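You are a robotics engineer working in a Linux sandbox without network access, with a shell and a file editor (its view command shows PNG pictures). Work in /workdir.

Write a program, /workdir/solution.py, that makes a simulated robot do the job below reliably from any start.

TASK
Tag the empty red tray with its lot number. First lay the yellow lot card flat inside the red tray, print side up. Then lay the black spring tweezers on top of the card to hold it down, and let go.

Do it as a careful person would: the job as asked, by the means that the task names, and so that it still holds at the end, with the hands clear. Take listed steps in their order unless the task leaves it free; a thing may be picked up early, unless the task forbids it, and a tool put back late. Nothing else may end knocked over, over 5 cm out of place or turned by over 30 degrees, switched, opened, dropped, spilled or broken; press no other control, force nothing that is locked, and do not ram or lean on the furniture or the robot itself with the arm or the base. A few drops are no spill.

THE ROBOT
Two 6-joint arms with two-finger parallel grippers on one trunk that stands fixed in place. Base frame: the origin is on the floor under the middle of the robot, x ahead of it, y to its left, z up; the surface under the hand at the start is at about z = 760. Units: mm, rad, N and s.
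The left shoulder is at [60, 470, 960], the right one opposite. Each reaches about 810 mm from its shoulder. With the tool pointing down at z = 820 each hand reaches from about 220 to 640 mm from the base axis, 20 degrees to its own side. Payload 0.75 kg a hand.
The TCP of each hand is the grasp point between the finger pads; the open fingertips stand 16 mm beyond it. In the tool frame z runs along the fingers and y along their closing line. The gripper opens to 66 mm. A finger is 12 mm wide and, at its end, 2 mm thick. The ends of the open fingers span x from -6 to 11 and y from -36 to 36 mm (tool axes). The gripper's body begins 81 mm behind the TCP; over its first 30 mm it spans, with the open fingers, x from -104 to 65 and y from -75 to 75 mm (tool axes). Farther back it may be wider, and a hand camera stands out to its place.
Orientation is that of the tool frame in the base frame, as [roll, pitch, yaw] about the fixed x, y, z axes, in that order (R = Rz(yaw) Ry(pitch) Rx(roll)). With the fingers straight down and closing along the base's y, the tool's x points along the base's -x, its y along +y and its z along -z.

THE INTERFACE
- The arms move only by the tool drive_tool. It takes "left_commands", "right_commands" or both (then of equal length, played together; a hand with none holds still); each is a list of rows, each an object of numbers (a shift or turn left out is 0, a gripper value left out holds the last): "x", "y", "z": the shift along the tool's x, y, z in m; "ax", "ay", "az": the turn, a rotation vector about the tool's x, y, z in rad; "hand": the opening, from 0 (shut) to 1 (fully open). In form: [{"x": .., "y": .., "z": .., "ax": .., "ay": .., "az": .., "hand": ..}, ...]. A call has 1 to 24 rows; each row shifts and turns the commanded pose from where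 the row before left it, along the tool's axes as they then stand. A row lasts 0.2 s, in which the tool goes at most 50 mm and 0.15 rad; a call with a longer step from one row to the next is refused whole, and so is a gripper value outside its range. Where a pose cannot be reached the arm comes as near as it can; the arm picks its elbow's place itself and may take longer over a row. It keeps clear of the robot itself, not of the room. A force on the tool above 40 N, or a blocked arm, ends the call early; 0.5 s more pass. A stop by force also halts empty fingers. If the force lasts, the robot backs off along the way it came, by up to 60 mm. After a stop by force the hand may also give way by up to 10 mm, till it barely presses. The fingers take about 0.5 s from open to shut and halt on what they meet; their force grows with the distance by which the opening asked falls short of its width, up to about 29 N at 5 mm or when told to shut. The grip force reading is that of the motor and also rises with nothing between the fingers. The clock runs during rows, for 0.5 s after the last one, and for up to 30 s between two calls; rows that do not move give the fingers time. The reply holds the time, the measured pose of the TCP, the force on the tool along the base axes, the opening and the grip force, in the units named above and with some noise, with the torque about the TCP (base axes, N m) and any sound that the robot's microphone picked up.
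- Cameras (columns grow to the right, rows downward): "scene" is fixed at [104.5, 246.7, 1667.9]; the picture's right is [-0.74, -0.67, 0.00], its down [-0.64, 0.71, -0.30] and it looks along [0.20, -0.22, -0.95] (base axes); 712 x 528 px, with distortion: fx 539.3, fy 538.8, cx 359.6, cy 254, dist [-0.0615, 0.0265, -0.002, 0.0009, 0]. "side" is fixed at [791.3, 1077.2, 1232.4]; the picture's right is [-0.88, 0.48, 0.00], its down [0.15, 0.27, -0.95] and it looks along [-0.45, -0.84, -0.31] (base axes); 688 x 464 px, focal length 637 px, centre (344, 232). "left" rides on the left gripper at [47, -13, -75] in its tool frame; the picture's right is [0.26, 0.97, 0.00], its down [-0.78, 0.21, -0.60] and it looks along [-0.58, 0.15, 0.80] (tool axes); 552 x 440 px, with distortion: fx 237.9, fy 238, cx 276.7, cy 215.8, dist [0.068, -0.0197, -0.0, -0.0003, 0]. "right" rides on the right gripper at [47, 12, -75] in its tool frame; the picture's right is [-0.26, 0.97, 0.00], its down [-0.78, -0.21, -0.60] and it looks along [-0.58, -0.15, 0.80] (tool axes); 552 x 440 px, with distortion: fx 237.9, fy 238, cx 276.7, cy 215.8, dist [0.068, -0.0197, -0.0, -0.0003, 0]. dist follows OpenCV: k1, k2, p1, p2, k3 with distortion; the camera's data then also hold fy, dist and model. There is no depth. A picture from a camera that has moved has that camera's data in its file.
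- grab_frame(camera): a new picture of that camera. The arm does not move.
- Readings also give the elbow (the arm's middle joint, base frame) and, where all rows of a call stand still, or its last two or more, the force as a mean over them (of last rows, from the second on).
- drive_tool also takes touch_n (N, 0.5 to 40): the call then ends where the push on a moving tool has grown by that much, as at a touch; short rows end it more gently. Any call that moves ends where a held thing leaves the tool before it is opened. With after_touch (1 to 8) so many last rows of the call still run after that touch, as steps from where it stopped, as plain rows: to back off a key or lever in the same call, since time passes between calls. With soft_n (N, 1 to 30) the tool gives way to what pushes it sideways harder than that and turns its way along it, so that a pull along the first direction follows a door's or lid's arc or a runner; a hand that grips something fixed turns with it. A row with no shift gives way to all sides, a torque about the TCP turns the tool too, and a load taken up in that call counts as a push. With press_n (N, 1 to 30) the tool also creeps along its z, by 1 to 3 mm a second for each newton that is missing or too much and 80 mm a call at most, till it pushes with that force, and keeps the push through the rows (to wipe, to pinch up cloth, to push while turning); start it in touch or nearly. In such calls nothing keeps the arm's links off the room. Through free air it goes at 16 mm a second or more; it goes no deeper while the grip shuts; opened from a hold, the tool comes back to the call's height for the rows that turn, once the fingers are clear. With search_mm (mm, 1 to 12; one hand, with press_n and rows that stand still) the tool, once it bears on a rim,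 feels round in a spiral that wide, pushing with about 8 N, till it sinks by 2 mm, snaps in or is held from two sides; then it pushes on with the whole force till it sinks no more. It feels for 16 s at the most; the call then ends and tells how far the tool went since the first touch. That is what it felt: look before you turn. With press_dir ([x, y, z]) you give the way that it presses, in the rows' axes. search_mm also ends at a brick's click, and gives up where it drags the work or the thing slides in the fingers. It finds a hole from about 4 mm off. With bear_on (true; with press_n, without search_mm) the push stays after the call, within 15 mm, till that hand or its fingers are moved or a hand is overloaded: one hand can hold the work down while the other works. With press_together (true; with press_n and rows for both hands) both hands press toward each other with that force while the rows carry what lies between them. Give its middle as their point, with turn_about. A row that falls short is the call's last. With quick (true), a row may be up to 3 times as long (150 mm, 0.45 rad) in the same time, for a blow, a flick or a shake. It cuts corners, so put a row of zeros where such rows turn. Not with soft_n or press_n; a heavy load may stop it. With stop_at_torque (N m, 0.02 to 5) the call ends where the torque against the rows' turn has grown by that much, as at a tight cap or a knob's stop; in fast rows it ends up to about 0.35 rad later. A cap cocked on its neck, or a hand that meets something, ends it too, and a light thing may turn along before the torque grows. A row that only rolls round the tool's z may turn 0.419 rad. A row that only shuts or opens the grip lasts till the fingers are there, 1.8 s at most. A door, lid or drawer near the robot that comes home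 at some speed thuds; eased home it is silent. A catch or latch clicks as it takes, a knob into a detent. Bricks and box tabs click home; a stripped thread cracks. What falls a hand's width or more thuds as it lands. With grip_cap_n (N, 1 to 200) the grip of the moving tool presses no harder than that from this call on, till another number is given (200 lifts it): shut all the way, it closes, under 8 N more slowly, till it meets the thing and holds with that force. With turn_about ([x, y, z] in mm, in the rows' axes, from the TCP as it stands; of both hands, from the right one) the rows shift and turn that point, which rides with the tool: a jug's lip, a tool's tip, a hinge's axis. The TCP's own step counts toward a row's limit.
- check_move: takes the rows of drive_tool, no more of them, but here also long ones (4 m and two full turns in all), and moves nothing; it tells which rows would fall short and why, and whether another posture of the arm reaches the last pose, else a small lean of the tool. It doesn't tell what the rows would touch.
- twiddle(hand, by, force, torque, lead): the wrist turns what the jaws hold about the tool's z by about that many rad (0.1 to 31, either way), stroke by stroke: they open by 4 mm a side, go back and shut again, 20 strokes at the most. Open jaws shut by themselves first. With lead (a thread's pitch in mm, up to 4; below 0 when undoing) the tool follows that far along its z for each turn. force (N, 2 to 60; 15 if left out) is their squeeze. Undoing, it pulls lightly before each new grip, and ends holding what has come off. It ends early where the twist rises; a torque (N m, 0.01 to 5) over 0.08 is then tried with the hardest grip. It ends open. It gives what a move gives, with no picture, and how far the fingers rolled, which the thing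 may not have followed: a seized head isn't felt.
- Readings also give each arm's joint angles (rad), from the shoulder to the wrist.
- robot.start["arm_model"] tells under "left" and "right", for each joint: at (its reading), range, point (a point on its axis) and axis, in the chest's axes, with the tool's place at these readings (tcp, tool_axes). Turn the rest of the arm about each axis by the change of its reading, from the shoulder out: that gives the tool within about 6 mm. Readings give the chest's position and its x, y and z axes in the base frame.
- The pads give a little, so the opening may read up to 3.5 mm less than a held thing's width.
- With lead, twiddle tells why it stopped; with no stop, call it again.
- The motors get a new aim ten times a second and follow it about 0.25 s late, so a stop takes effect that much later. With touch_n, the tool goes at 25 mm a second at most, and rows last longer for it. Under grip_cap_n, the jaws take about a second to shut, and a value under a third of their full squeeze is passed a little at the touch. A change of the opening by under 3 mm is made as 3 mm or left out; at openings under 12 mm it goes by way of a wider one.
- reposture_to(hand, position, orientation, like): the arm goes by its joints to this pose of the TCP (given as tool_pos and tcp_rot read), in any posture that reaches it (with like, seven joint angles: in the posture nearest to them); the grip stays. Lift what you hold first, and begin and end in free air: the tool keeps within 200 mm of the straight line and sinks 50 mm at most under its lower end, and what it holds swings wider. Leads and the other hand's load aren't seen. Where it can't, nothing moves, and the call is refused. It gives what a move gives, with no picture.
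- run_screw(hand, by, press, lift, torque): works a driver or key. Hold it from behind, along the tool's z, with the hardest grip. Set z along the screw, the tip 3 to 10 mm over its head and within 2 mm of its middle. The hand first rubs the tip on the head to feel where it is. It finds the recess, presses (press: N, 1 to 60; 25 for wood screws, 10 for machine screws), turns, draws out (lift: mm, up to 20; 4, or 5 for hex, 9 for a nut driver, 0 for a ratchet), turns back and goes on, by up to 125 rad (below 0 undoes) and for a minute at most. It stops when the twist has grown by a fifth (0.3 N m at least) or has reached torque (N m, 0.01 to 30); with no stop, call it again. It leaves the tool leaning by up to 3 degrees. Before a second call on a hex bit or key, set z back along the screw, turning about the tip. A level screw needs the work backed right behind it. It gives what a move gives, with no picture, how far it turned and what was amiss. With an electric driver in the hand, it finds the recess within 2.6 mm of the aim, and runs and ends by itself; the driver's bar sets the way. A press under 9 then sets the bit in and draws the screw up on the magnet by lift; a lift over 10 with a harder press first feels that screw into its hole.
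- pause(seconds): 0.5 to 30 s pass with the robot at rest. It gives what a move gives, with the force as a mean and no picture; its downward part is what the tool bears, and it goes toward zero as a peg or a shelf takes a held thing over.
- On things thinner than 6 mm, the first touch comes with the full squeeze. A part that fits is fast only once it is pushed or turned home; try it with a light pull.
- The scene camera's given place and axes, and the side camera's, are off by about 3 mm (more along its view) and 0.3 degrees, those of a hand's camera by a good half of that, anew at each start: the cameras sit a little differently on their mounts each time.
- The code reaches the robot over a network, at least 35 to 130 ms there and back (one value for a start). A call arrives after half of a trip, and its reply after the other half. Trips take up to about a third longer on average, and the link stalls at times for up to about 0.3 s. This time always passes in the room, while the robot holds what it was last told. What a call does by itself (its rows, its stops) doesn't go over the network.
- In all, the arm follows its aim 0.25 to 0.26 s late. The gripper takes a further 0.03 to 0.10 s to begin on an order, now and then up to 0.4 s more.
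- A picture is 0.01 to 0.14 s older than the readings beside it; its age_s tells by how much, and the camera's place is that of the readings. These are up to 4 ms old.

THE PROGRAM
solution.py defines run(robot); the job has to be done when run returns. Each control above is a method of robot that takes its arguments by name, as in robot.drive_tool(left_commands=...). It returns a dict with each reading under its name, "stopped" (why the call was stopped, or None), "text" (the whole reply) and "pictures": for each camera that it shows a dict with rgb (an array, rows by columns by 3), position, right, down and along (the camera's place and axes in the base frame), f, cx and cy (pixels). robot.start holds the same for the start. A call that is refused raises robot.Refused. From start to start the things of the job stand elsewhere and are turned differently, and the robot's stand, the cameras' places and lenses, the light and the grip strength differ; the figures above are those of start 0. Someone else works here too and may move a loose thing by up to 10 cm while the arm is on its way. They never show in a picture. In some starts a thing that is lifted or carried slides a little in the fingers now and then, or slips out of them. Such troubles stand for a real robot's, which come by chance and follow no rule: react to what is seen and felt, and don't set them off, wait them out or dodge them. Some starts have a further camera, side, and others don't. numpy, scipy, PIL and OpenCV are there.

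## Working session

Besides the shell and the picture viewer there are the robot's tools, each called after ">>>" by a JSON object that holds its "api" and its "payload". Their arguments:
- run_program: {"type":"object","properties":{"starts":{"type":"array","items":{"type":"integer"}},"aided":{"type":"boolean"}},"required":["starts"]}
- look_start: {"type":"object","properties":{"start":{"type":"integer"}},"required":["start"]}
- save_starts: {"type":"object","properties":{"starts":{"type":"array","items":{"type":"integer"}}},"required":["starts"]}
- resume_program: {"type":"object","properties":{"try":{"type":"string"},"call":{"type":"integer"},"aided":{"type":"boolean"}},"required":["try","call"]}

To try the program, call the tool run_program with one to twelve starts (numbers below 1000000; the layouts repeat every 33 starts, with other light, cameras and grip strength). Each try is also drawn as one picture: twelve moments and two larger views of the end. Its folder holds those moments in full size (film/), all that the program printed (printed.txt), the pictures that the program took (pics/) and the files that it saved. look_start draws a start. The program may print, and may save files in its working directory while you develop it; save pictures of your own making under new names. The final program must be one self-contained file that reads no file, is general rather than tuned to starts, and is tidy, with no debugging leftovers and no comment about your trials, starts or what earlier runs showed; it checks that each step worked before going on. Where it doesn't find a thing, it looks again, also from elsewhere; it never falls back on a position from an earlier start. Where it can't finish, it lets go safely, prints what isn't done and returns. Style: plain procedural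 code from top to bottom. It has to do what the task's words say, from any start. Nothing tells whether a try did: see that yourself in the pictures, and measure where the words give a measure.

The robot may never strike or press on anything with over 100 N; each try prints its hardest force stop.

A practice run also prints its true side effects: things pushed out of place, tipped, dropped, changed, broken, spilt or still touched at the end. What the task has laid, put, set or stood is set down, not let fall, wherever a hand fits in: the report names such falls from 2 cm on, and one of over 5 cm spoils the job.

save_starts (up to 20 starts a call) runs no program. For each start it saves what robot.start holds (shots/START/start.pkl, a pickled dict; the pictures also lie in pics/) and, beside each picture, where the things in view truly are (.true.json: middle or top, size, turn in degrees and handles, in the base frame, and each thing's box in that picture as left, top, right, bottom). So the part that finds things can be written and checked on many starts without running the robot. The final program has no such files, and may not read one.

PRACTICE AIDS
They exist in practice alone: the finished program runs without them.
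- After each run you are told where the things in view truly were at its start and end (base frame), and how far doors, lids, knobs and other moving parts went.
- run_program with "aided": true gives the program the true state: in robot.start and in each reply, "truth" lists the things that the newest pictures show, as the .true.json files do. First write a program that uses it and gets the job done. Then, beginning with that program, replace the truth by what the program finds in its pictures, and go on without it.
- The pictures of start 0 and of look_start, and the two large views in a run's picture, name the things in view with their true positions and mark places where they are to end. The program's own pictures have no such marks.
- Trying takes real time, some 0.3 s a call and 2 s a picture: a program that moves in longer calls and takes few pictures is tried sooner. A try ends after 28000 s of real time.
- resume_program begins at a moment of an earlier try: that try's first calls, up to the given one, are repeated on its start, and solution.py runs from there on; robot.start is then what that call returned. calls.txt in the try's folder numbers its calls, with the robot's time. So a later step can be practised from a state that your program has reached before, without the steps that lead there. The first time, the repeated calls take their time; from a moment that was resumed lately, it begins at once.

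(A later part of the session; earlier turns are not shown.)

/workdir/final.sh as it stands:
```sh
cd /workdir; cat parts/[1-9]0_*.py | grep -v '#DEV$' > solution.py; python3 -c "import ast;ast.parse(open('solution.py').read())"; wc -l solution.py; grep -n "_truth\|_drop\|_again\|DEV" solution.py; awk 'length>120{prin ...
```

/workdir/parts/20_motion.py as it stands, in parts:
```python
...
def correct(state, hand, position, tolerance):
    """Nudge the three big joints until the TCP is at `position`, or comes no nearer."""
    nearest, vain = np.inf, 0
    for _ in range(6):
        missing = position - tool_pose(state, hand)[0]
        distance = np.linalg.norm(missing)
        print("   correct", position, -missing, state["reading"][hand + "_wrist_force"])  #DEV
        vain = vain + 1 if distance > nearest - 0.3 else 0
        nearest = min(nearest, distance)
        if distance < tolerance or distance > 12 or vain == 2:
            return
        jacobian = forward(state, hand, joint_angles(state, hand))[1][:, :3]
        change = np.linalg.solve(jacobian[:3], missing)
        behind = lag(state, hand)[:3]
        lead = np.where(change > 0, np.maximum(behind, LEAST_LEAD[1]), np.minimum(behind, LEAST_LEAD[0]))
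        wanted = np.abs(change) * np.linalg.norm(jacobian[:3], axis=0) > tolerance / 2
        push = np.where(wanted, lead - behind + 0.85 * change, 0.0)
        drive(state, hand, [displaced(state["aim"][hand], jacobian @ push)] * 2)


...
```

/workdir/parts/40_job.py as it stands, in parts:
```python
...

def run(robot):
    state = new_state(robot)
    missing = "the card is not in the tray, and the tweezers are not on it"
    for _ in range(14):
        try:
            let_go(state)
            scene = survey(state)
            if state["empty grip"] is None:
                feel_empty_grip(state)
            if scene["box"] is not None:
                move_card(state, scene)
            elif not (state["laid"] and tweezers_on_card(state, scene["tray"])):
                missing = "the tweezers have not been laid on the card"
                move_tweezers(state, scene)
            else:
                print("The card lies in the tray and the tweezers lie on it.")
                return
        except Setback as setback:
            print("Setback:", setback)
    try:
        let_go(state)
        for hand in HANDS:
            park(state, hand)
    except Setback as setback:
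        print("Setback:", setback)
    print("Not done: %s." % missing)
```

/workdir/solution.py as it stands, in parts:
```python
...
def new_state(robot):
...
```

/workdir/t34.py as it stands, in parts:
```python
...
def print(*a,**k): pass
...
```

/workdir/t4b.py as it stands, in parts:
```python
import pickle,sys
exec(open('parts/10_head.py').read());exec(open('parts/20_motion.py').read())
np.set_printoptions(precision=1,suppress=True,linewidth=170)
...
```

```bash
cd /workdir && grep -v "touch\|ease" runs/038_start180/trace.txt | sed -n '/lay -/,$p' | cut -c1-170 | head -70
```

```text
[22] lay -60 [494.38  -0.24 760.  ] share 0.90
[23]    correct [482.67  47.23 843.4 ] [0.17 0.37 0.77] [1.9, -4.1, 4.6]
[24]   laying [ 1.32  1.85 -0.17] 3.0 9.1 [1.1, -0.4, 5.4]
[25]   laying [ 1.15 -0.97  1.7 ] 5.4 8.8 [-7.9, 8.1, 8.2]
[26]   laying [ 0.21 -0.81  1.43] 9.0 9.1 [-10.9, 8.6, 5.0]
[27]   laying [-0.48  0.32 -0.67] 13.9 0.0 [-15.0, 13.7, 4.1]
[28]   laying [-0.07 -0.02 -1.56] 19.8 0.1 [-16.6, 15.0, 3.0]
[31] survey tray [494.46  -0.14 760.  ] 171 card [499.03 -20.51 768.16] room 7.5
[31]    tweezers? [529. 190. 765.] score 0.66 [0.98 0.95 0.68 0.6 ] lean -0.00
[31] way 7.4 clear 35.6 gap 21 hold 0 [180.   0.  33.]
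[31] drag (52.0, None)
[31] tweezers [527.18 206.33 760.  ] False lean 0.00 like 0.98 cramped True
[33]    tweezers? [524.18 189.33 765.  ] score 0.67 [0.98 0.75 0.91 0.73] lean 0.00
[33]   tweezers found 110.0 [0.07 2.83 0.  ] 0.9998509549410404 False lean 0.00
[34]    correct [515.79 203.21 842.23] [-0.75 -1.6  -0.3 ] [-14.4, 9.8, 2.4]
[35]   tweezers seen [-2.23 -0.74  0.  ] likeness 0.99 lean 0.00
[36]    correct [516.6  201.76 806.23] [-1.28 -0.08 -0.21] [0.0, -1.4, 5.4]
[37]   tweezers seen [-48.75   4.52   0.  ] likeness 0.08 lean 0.00
[37] Setback: the tweezers are no longer where they were
[39] survey tray [494.48  -0.12 760.  ] 171 card [499.05 -20.53 768.02] room 7.4
[39]    tweezers? [453. 216. 765.] score 0.70 [0.98 0.97 0.68 0.68] lean -0.00
[39] way 4.4 clear 15.5 gap 21 hold 0 [ 0. 27.  0.]
[39] tweezers [461.54 223.25 760.  ] False lean 0.00 like 0.98 cramped False
[41]    tweezers? [442.54 214.25 765.  ] score 0.66 [0.96 0.91 0.6  0.48] lean 0.00
[41]    tweezers? [502.54 268.25 765.  ] score 0.14 [0.96 0.91 0.63 0.48] lean -0.00
[41]   tweezers found 110.0 [-3.21  5.72  0.  ] 0.9999388082340416 False lean -0.00
[42]    correct [451.58 221.78 841.25] [ 0.15  0.17 -0.44] [3.2, -3.2, 6.0]
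[43]   tweezers seen [-4.55  0.02  0.  ] likeness 0.97 lean 0.00
[44]    correct [450.46 220.78 805.25] [-1.82 -0.58 -0.14] [3.7, -2.5, 5.5]
[45]   tweezers seen [-9.45 -0.73  0.  ] likeness 0.97 lean 0.00
[51] tweezers width 9.0 [ 0.16 -1.78 -1.39]
[54]   sight left 231 share 1.00 off 3.7 thing [-0.97  0.42  0.  ] offsets [0.1  0.03 0.3  0.15 1.36 1.14]
[55]    correct [496.26  -8.87 805.25] [-2.41  0.82 -8.26] [8.6, -7.5, 3.3]
[56]    correct [496.26  -8.87 805.25] [ -4.13   1.63 -11.44] [22.1, -20.5, -6.2]
[56] Setback: the left hand did not get to its place
[59]    correct [449.83 219.25 799.25] [-1.17  1.35 -1.16] [-2.5, 2.6, 4.0]
[68] survey tray [494.47  -0.16 760.  ] 171 card [499.02 -20.57 768.35] room 7.5
[68]    tweezers? [459. 220. 765.] score 0.70 [0.98 0.97 0.68 0.67] lean -0.00
[68] way 4.4 clear 17.4 gap 21 hold 0 [ 0. 27.  0.]
[68] tweezers [463.73 224.34 760.  ] False lean 0.00 like 0.98 cramped False
[70]    tweezers? [444.73 215.34 765.  ] score 0.69 [0.96 0.9  0.59 0.35] lean 0.00
[70]    tweezers? [504.73 269.34 765.  ] score 0.13 [0.96 0.89 0.63 0.37] lean -0.00
[70]   tweezers found 110.0 [-3.77  5.98  0.  ] 0.9999850471167433 False lean -0.00
[71]    correct [453.18 222.79 841.25] [-1.4   0.94  0.22] [2.5, -4.0, 6.0]
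[72]   tweezers seen [-6.48  0.06  0.  ] likeness 0.97 lean 0.00
[73]    correct [452.03 221.82 805.25] [-1.21 -1.07  0.22] [2.5, -3.5, 5.5]
[74]   tweezers seen [-7.7  -0.51  0.  ] likeness 0.97 lean 0.00
[81] tweezers width 9.1 [-1.08  0.29 -3.56]
[84]   sight left 213 share 1.00 off 1.2 thing [-0.4  -0.09  0.  ] offsets [0.02 0.06 0.3  0.27 1.23 1.21]
[85]    correct [496.79  -9.39 805.25] [-2.44 -0.34 -1.98] [6.0, -4.5, 6.0]
[93] survey tray [494.53  -0.23 760.  ] 171 card [496.11 -22.31 768.3 ] room 5.2
[93] survey tray [494.53  -0.23 760.  ] 171 card [496.11 -22.31 768.3 ] room 5.2
[93]    tweezers? [494.4  -13.78 771.  ] score 0.74 [0.9  0.93 0.61 0.61] lean 0.00
[93] The card lies in the tray and the tweezers lie on it.
```

View /workdir/runs/038_start180/film.png

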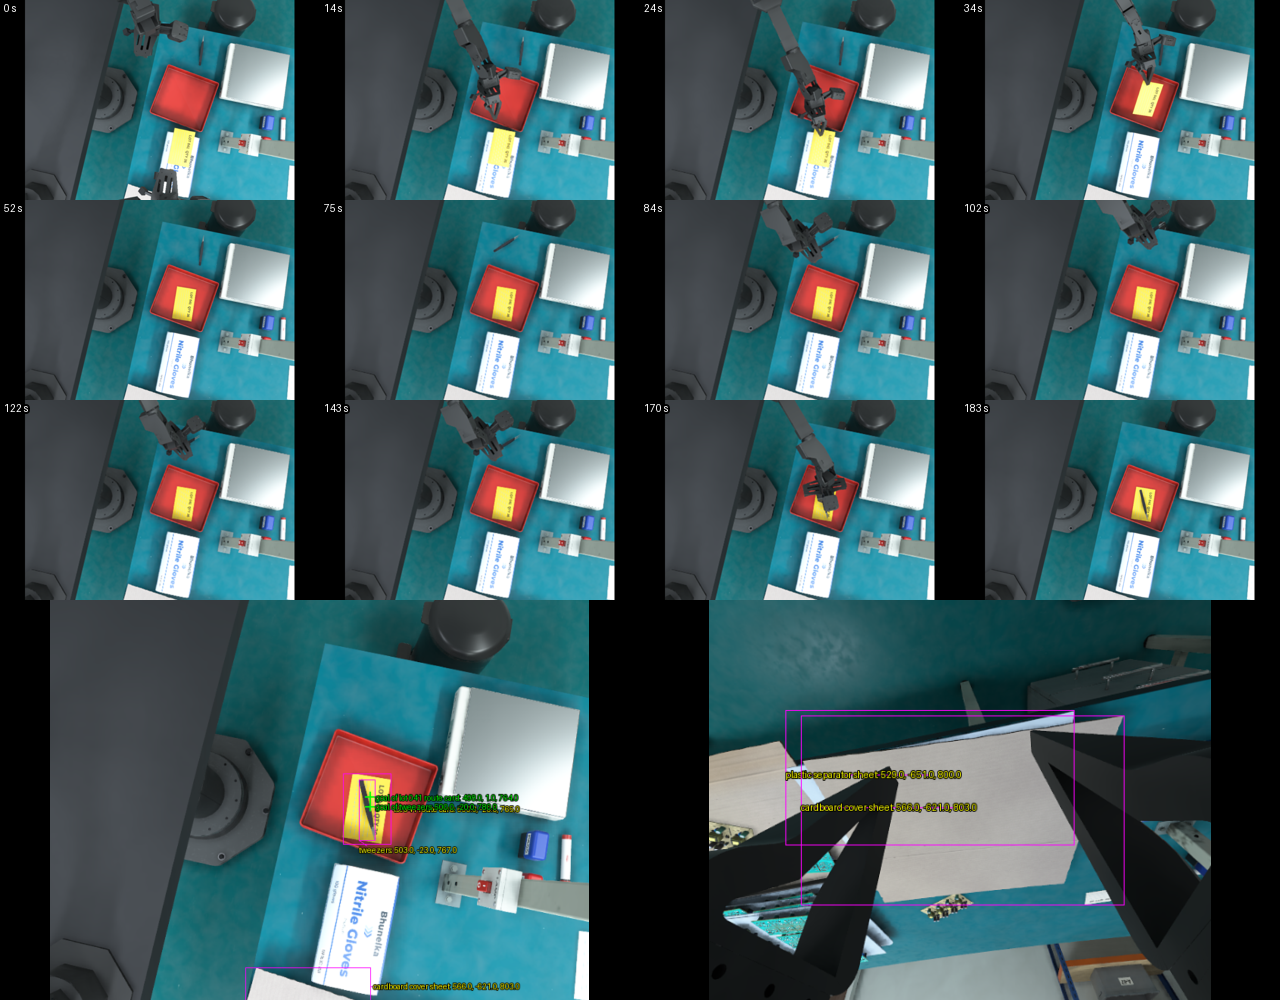

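```bash
cd /workdir && python3 - <<'E'
import pickle,numpy as np
np.set_printoptions(precision=3,suppress=True,linewidth=200)
L=pickle.load(open('runs/038_start180/log.pkl','rb'))['log']
for k in list(range(52,59))+list(range(82,88)):
    e=L[k-1]; r=e['last']
    if e['call']!='drive_tool': continue
    rows=e['args']['left_commands']
    print(k,len(rows),r['left_tool_pos'],np.array(r['left_joint angles']),r['left_wrist_force'],r['clock'], [l for l in e['r']['text'].split('\n') if 'reach' in l or 'short' in l])
    if k in (55,56,85): print(np.array([[w[c] for c in('x','y','z','ax','ay','az')] for w in rows])*1000)
E
grep -l "did not get to its place" runs/0[23]*/trace.txt
```

```text
52 10 [455.5, 216.1, 888.7] [ 0.759  0.445  0.     1.6   -0.52   1.089  1.735] [-1.6, 0.7, -9.8] 101.5 []
53 22 [503.1, -8.0, 889.6] [ 0.768  0.864  0.     0.855  0.218  0.974 -0.506] [-23.6, 21.3, -1.8] 106.5 []
55 8 [499.7, -10.5, 801.0] [ 0.775  0.976  0.     0.939  0.253  0.791 -0.565] [8.6, -7.5, 3.3] 109.2 []
[[ 7.415 -4.567  5.658 10.314 12.573 -0.161]
 [ 5.977 -0.519 11.953 -0.702 -0.567  2.17 ]
 [ 5.981 -0.54  11.949 -0.698 -0.566  2.174]
 [ 5.986 -0.561 11.945 -0.695 -0.564  2.178]
 [ 5.991 -0.582 11.941 -0.692 -0.562  2.182]
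 [ 5.995 -0.603 11.938 -0.689 -0.56   2.186]
 [ 6.    -0.625 11.934 -0.685 -0.559  2.19 ]
 [ 0.     0.     0.     0.     0.     0.   ]]
56 2 [498.0, -9.7, 797.8] [ 0.775  0.976  0.     0.949  0.253  0.784 -0.565] [22.1, -20.5, -6.2] 110.2 []
[[-15.047   2.677 -17.784 -13.086 -31.889   6.273]
 [  0.      0.      0.      0.      0.      0.   ]]
57 24 [456.7, 204.1, 888.5] [ 0.775  0.45   0.     1.595 -0.527  1.058  1.665] [12.0, -13.1, -4.6] 115.8 []
58 2 [452.7, 216.7, 888.3] [ 0.763  0.445  0.     1.602 -0.52   1.101  1.74 ] [12.9, -14.7, -1.9] 116.9 []
82 10 [455.9, 215.6, 889.6] [ 0.761  0.449  0.     1.595 -0.524  1.096  1.73 ] [-2.4, 3.3, -9.5] 160.8 []
83 22 [503.2, -10.2, 891.7] [ 0.771  0.873  0.     0.829  0.215  0.991 -0.506] [-24.5, 22.1, -2.2] 165.8 []
85 8 [499.3, -12.4, 807.4] [ 0.778  0.969  0.     0.932  0.248  0.799 -0.555] [6.0, -4.5, 6.0] 168.5 []
[[ 6.429 -3.726  7.125 10.209 15.415 -2.249]
 [ 6.347 -0.54  12.136 -0.892 -0.325  1.401]
 [ 6.349 -0.559 12.134 -0.889 -0.324  1.401]
 [ 6.35  -0.579 12.131 -0.885 -0.323  1.402]
 [ 6.352 -0.598 12.129 -0.883 -0.322  1.402]
 [ 6.354 -0.617 12.126 -0.88  -0.322  1.402]
 [ 6.356 -0.636 12.124 -0.877 -0.321  1.403]
 [ 0.     0.     0.     0.     0.     0.   ]]
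86 4 [499.1, -11.0, 791.7] [ 0.777  0.991  0.     0.939  0.253  0.773 -0.569] [3.2, -4.2, 5.1] 169.9 []
87 4 [502.8, -12.5, 787.7] [ 0.775  1.005  0.     0.93   0.257  0.757 -0.576] [-10.7, 9.3, 4.7] 171.4 []
runs/022_start50/trace.txt
runs/037_start180/trace.txt
runs/038_start180/trace.txt
```

```bash
cd /workdir && grep -B4 "did not get to its place" runs/022_start50/trace.txt runs/037_start180/trace.txt | cut -c1-160; python3 - <<'E'
import glob,re,numpy as np
# how far off the first reading of each correction was, and how many nudges followed
F=[];N=[]
for f in glob.glob('/workdir/runs/0[23]*/trace.txt'):
    last=None
    for l in open(f):
        m=re.match(r'\[\d+\]\s+correct \[(.*?)\] \[(.*?)\]',l)
        if not m: last=None; continue
        d=np.linalg.norm(np.array(m.group(2).split(),float))
        if m.group(1)!=last: N.append([f.split('/')[3]])
        N[-1].append(round(d,1)); last=m.group(1)
print(len(N))
for n in N:
    if max(n[1:])>7: print(n)
E
```

```text
runs/022_start50/trace.txt-[10]    correct [365.62 170.29 801.26] [-1.92  4.91 -7.96] [9.2, -5.1, -7.2]
runs/022_start50/trace.txt-[11]    correct [365.62 170.29 801.26] [ 0.88  1.11 -1.56] [-2.0, 1.1, -8.1]
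runs/022_start50/trace.txt-[12]   tweezers seen [-1.16 -0.82  0.  ] likeness 0.94 lean 0.04
runs/022_start50/trace.txt-[13]    correct [364.6  169.05 796.93] [ 1.8   8.95 -8.43] [4.4, -1.4, 5.3]
runs/022_start50/trace.txt:[13] Setback: the left hand did not get to its place
--
runs/022_start50/trace.txt-[118]    correct [365.5  170.49 801.26] [ 0.7   1.61 -5.86] [3.9, -0.5, -6.4]
runs/022_start50/trace.txt-[119]    correct [365.5  170.49 801.26] [ 2.1   0.31 -0.46] [10.4, -8.1, -8.5]
runs/022_start50/trace.txt-[120]   tweezers seen [-0.02 -1.09  0.  ] likeness 0.94 lean 0.02
runs/022_start50/trace.txt-[121]    correct [365.61 169.11 796.03] [-2.51  6.79 -9.73] [2.8, -2.4, 5.9]
runs/022_start50/trace.txt:[121] Setback: the left hand did not get to its place
--
runs/022_start50/trace.txt-[149]    correct [361.19 171.84 837.26] [ 2.51  0.96 -3.16] [-3.3, 2.3, -6.3]
runs/022_start50/trace.txt-[150]    correct [361.19 171.84 837.26] [-0.19  0.36 -2.46] [12.0, -8.1, -5.8]
runs/022_start50/trace.txt-[151]   tweezers seen [ 3.69 -2.32  0.  ] likeness 0.89 lean -0.01
runs/022_start50/trace.txt-[152]    correct [365.23 170.1  801.26] [-0.33  9.8  -9.76] [-10.1, 7.4, 6.0]
runs/022_start50/trace.txt:[152] Setback: the left hand did not get to its place
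--
runs/022_start50/trace.txt-[228]    correct [359.46 168.02 836.51] [-0.96  1.98 -7.61] [-1.2, 1.5, -8.7]
runs/022_start50/trace.txt-[229]    correct [359.46 168.02 836.51] [ 0.64 -0.82  1.19] [4.5, -2.3, -6.8]
runs/022_start50/trace.txt-[230]   tweezers seen [ 5.43 -0.5   0.  ] likeness 0.90 lean -0.01
runs/022_start50/trace.txt-[231]    correct [364.76 167.97 800.51] [ 0.54 10.53 -8.71] [1.1, -1.2, 5.7]
runs/022_start50/trace.txt:[231] Setback: the left hand did not get to its place
--
runs/022_start50/trace.txt-[238]    correct [360.79 171.72 837.26] [-0.79  0.68 -5.96] [-1.0, 1.7, -9.1]
runs/022_start50/trace.txt-[239]    correct [360.79 171.72 837.26] [ 1.21 -0.62 -1.66] [-2.1, 0.4, -9.9]
runs/022_start50/trace.txt-[240]   tweezers seen [ 4.74 -2.67  0.  ] likeness 0.91 lean -0.01
runs/022_start50/trace.txt-[241]    correct [365.99 170.21 801.26] [-0.89  8.39 -9.46] [-9.9, 5.7, 4.8]
runs/022_start50/trace.txt:[241] Setback: the left hand did not get to its place
--
runs/022_start50/trace.txt-[249]    correct [356.6  171.97 837.26] [ 3.9   0.53 -0.46] [-0.2, 0.9, -6.4]
runs/022_start50/trace.txt-[250]    correct [356.6  171.97 837.26] [ 1.   -0.17 -0.66] [12.3, -8.0, -6.2]
runs/022_start50/trace.txt-[251]   tweezers seen [ 0.38 -3.35  0.  ] likeness 0.98 lean 0.07
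runs/022_start50/trace.txt-[252]    correct [357.53 168.02 801.26] [ 1.07  9.08 -7.96] [0.6, 1.0, 4.4]
runs/022_start50/trace.txt:[252] Setback: the left hand did not get to its place
--
runs/037_start180/trace.txt-[247]   tweezers seen [4.45 0.03 0.  ] likeness 0.66 lean 0.00
runs/037_start180/trace.txt-[248]    correct [497.72 -29.55 812.74] [ 2.74 -0.07 -1.27] [7.2, -6.4, 6.3]
runs/037_start180/trace.txt-[249]    correct [497.72 -29.55 812.74] [-1.    2.21 -9.07] [22.1, -20.6, -2.7]
runs/037_start180/trace.txt-[250]    correct [497.72 -29.55 812.74] [-1.7   2.44 -9.23] [18.1, -16.5, -6.2]
runs/037_start180/trace.txt:[250] Setback: the left hand did not get to its place
--
runs/037_start180/trace.txt-[305] tweezers width 1.8 [ 2.19 -3.45 -6.59]
runs/037_start180/trace.txt-[308]   sight left 367 share 1.00 off 4.0 thing [ 2.27 -1.55  0.  ] offsets [ 0.39 -0.38  0.5  -1.17  2.68  4.88]
runs/037_start180/trace.txt-[309]    correct [497.61 -28.3  809.97] [ 2.9   0.14 -5.73] [-2.2, 1.5, 4.2]
runs/037_start180/trace.txt-[310]    correct [497.61 -28.3  809.97] [  0.3    3.69 -12.83] [15.8, -21.2, -6.1]
runs/037_start180/trace.txt:[310] Setback: the left hand did not get to its place
591
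['038_start180', np.float64(8.6), np.float64(12.3)]
['022_start50', np.float64(8.6), np.float64(3.5), np.float64(2.9)]
['022_start50', np.float64(10.0), np.float64(9.5), np.float64(2.1)]
['022_start50', np.float64(12.4)]
['022_start50', np.float64(9.3), np.float64(5.3), np.float64(2.3)]
['022_start50', np.float64(9.5), np.float64(5.7), np.float64(3.1), np.float64(1.2)]
['022_start50', np.float64(9.0), np.float64(6.3), np.float64(2.1), np.float64(0.3)]
['022_start50', np.float64(10.3), np.float64(5.4), np.float64(1.8)]
['022_start50', np.float64(11.2), np.float64(6.7), np.float64(1.6)]
['022_start50', np.float64(12.0), np.float64(9.7), np.float64(2.6), np.float64(0.8)]
['022_start50', np.float64(11.1), np.float64(7.0), np.float64(1.4)]
['022_start50', np.float64(9.8), np.float64(4.0), np.float64(2.7)]
['022_start50', np.float64(10.9), np.float64(9.3), np.float64(2.0), np.float64(3.1), np.float64(1.2)]
['022_start50', np.float64(9.3), np.float64(3.9), np.float64(3.0), np.float64(1.2)]
['022_start50', np.float64(9.6), np.float64(4.6), np.float64(1.8)]
['022_start50', np.float64(9.9), np.float64(5.6), np.float64(1.6), np.float64(2.8), np.float64(6.1)]
['022_start50', np.float64(7.5), np.float64(3.8), np.float64(1.8)]
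['022_start50', np.float64(8.4), np.float64(6.1), np.float64(2.2)]
['022_start50', np.float64(12.1)]
['022_start50', np.float64(10.2), np.float64(6.8), np.float64(1.1)]
['022_start50', np.float64(9.4), np.float64(7.4), np.float64(1.4)]
['022_start50', np.float64(10.3), np.float64(5.8), np.float64(1.2)]
['022_start50', np.float64(10.8), np.float64(4.1), np.float64(2.5)]
['022_start50', np.float64(13.8)]
['022_start50', np.float64(10.8), np.float64(7.0), np.float64(1.3)]
['022_start50', np.float64(10.7), np.float64(6.1), np.float64(0.5)]
['022_start50', np.float64(10.7), np.float64(7.7), np.float64(3.1), np.float64(1.9), np.float64(2.4), np.float64(5.5)]
['022_start50', np.float64(10.7), np.float64(4.3), np.float64(1.1)]
['022_start50', np.float64(10.4), np.float64(5.6), np.float64(1.5)]
['022_start50', np.float64(10.5), np.float64(7.2), np.float64(2.8), np.float64(2.5), np.float64(7.3)]
['022_start50', np.float64(10.0), np.float64(4.6), np.float64(2.7)]
['022_start50', np.float64(10.8), np.float64(3.1), np.float64(2.2)]
['022_start50', np.float64(10.3), np.float64(7.3), np.float64(2.5), np.float64(0.2)]
['022_start50', np.float64(11.7), np.float64(7.9), np.float64(1.6)]
['022_start50', np.float64(13.7)]
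['022_start50', np.float64(9.0), np.float64(6.1), np.float64(2.1)]
['022_start50', np.float64(12.7)]
['022_start50', np.float64(9.3), np.float64(4.0), np.float64(1.2)]
['022_start50', np.float64(12.1)]
['036_start180', np.float64(8.0), np.float64(6.4), np.float64(4.7), np.float64(1.3)]
['036_start180', np.float64(7.6), np.float64(4.8), np.float64(4.4), np.float64(2.0)]
['036_start180', np.float64(5.9), np.float64(11.5), np.float64(3.5), np.float64(1.4)]
['037_start180', np.float64(4.2), np.float64(8.6), np.float64(4.1)]
['037_start180', np.float64(7.9), np.float64(1.9)]
['037_start180', np.float64(3.0), np.float64(9.4), np.float64(9.7)]
['037_start180', np.float64(6.4), np.float64(13.4)]
['037_start180', np.float64(11.7), np.float64(4.4)]
['021_start50', np.float64(8.7), np.float64(4.4), np.float64(2.5)]
['021_start50', np.float64(11.2), np.float64(9.7), np.float64(2.8)]
['021_start50', np.float64(11.0), np.float64(4.3), np.float64(1.9)]
['021_start50', np.float64(8.6), np.float64(2.9)]
['021_start50', np.float64(10.1), np.float64(4.4), np.float64(2.1)]
['021_start50', np.float64(10.0), np.float64(5.0), np.float64(2.4)]
['021_start50', np.float64(10.6), np.float64(6.9), np.float64(1.5)]
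['021_start50', np.float64(8.4), np.float64(1.8)]
['021_start50', np.float64(9.1), np.float64(5.2), np.float64(1.3)]
['021_start50', np.float64(7.4), np.float64(5.1), np.float64(1.4)]
['021_start50', np.float64(9.8), np.float64(2.1)]
['021_start50', np.float64(11.4), np.float64(2.8)]
['021_start50', np.float64(7.6), np.float64(3.5), np.float64(3.2), np.float64(1.9)]
['021_start50', np.float64(9.2), np.float64(6.5), np.float64(2.4)]
['021_start50', np.float64(11.1), np.float64(6.9), np.float64(1.8)]
```

```bash
cd /workdir && python3 - <<'E'
p='parts/20_motion.py'; s=open(p).read()
s=s.replace('''        if distance < tolerance or distance > 12 or vain == 2:
            return
''','''        blocked = missing[2] < 4 and (distance > 12 or vain >= 2)
        if distance < tolerance or blocked:
            return
''').replace('''    """Nudge the three big joints until the TCP is at `position`, or comes no nearer."""''','''    """Nudge the three big joints until the TCP is at `position`, or something seems to be in its way."""''')
open(p,'w').write(s)
E
sh final.sh; python3 - <<'E'
import ast,re
src=open('/workdir/solution.py').read(); t=ast.parse(src)
names=[n.name for n in t.body if isinstance(n,(ast.FunctionDef,ast.ClassDef))]+[x.id for n in t.body if isinstance(n,ast.Assign) for x in n.targets if isinstance(x,ast.Name)]
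print([n for n in names if len(re.findall(r'\b'+n+r'\b',src))<2])
for f in ast.walk(t):
    if isinstance(f,ast.FunctionDef):
        st={n.id for n in ast.walk(f) if isinstance(n,ast.Name) and isinstance(n.ctx,ast.Store)}|{a.arg for a in f.args.args}
        ld={n.id for n in ast.walk(f) if isinstance(n,ast.Name) and isinstance(n.ctx,ast.Load)}
        u=st-ld-{'_'}
        if u: print(f.name,u)
E
sed -n '/surveying the bench/,/sliding the card/p' solution.py
```

```text
1310 solution.py
[]
# ------------------------------------------------------- surveying the bench

def views(state):
    """The overview, a new scene picture, then views from the hands, which are parked again after each."""
    yield state["overview"]
    yield look(state, "scene")
    for hand, y in (("left", 300.0), ("left", 60.0), ("right", -150.0)):
        follow(state, hand, [(np.array([360.0, y, 1070.0]), from_above(0.0, 0.2))], 40.0, FULL_OPENING)
        view = look(state, hand)
        park(state, hand)
        yield view


def search(state, finder, complaint):
    """What the finder makes of the first view that it can use, and that view."""
    for view in views(state):
        found = finder(view)
        if found:
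            return found, view
    raise Setback(complaint)


def facing(pose, way):
    """The same pose of a symmetric thing, with its x axis more or less along `way`."""
    return pose if pose[1][:, 0] @ way > 0 else (pose[0], pose[1] @ about_z(np.pi))


def level_card(view, card, points, z):
    """The card's pose if it lay level at this height."""
    ray = card[0] - view["place"]
    guess = view["place"] + ray * (z - view["place"][2]) / ray[2], about_z(heading(card[1][:, 0]))
    return fit(view, points, CARD_SHAPE, guess, [20, 20, 0, 0, 0, 0.2], 4.0)[0]


def room_in_tray(tray, points):
    """How far the points keep from the tray's walls, at the least."""
    local = (points - tray[0]) @ tray[1]
    return float((TRAY[:2] / 2 - TRAY_WALL - np.abs(local[:, :2])).min())


def locate_card(state, tray, view):
    """The poses of the card and of the box under it; no box if the card lies in the tray.
    None if the view shows it in neither place."""
    found = find_card(view)
    if found is None:
        return None
    card = level_card(view, *found, TRAY_FLOOR)
    if room_in_tray(tray, placed(card, CARD_SHAPE)) > -TRAY_WALL:
        return card, None
    card = level_card(view, *found, BOX_TOP)
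    box = find_box(view, card)
    if box is None or (np.abs(relative(box, card)[0][:2]) > BOX[:2] / 2).any():
        return None
    box = facing(box, box[0] - shoulder(state, "left"))
    return facing(card, box[1][:, 0]), box


def survey(state):
    """Park the hands and find the tray, the card and the box on which it may still lie."""
    for hand in HANDS:
        park(state, hand)
    state["overview"] = look(state, "scene")
    tray, _ = search(state, find_tray, "the red tray is not in sight")
    (card, box), _ = search(state, partial(locate_card, state, tray),
                            "the yellow card is seen neither on its box nor in the tray")
    return {"tray": tray, "card": card, "box": box}


def sight_card(state, hand, card, play, limit, hidden="robot"):
    """Learn from a hand's picture of the card how the hand stands to it, and return the card's pose.
    `play` is how far the joints' offsets are still in doubt, `limit` how far off the card may seem."""
    view = look(state, hand)
    before = card[0] - tool_pose(state, hand)[0]
    points = card_outline(view, card, 2.5 * limit, view[hidden])
    pose, share, change = fit(view, points, CARD_SHAPE, card, [2.5, 2.5, 0, 0, 0, 0.012], 1.5 * limit, play)
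    state["offsets"][hand] += change
    off = np.linalg.norm(pose[0] - tool_pose(state, hand)[0] - before)
    if share < 0.6 or off > limit:
        state["offsets"][hand] -= change
        raise Unseen("the %s hand does not see the card where it was" % hand)
    return pose


def check_card_unmoved(state, card):
    """Compare the card in a new scene picture with the card in the overview."""
    (before, then, _), (after, now, _) = (
        fit(view, card_outline(view, card, 60, view["robot"]), CARD_SHAPE, card, [30, 30, 0, 0, 0, 0.2], 20.0)
        for view in (state["overview"], look(state, "scene")))
    if min(then, now) > 0.6 and np.linalg.norm(after[0] - before[0]) > 6:
        raise Setback("the card has been moved")


def first_sight(state, hand, card, poses, opening):
    """Learn the joints' offsets afresh from the card, from the first of these poses that shows it."""
    state["offsets"][hand] = np.zeros(6)
    for pose in poses:
        follow(state, hand, [pose], 38.0, opening, grip_cap_n=200)
        try:
            seen = sight_card(state, hand, card, 1.0, 45)
        except Unseen:
            seen = None
        check_card_unmoved(state, card)
        if seen is not None:
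            return seen
    raise Setback("the %s hand does not find the card" % hand)


# ------------------------------------------------------------ sliding the card
```

```bash
cd /workdir && python3 - <<'E'
p='parts/40_job.py'; s=open(p).read()
s=s.replace('''def run(robot):
    state = new_state(robot)
''','''def run(robot):
    """Look, do the next step that the bench calls for, and look again, until the job is seen to be done."""
    state = new_state(robot)
''')
open(p,'w').write(s)
E
sh final.sh; md5sum solution.py; cp solution.py final_a.py.txt; tail -45 solution.py
```

```text
1311 solution.py
765ef7808340b977d358eee99ce8c2ad  solution.py


# --------------------------------------------------------------------- the job

def let_go(state):
    """Set down whatever may still be in the left hand."""
    if state["put back"] and holding(state):
        state["put back"]()
    elif state["reading"]["left_width"] < 15:
        set_opening(state, "left", 28.0, grip_cap_n=200)
    state["put back"] = None


def feel_empty_grip(state):
    set_opening(state, "left", 0.0, grip_cap_n=200)
    state["empty grip"] = state["reading"]["left_gripper_force"]


def run(robot):
    """Look, do the next step that the bench calls for, and look again, until the job is seen to be done."""
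    state = new_state(robot)
    missing = "the card is not in the tray, and the tweezers are not on it"
    for _ in range(14):
        try:
            let_go(state)
            scene = survey(state)
            if state["empty grip"] is None:
                feel_empty_grip(state)
            if scene["box"] is not None:
                move_card(state, scene)
            elif not (state["laid"] and tweezers_on_card(state, scene["tray"])):
                missing = "the tweezers have not been laid on the card"
                move_tweezers(state, scene)
            else:
                print("The card lies in the tray and the tweezers lie on it.")
                return
        except Setback as setback:
            print("Setback:", setback)
    try:
        let_go(state)
        for hand in HANDS:
            park(state, hand)
    except Setback as setback:
        print("Setback:", setback)
    print("Not done: %s." % missing)
```

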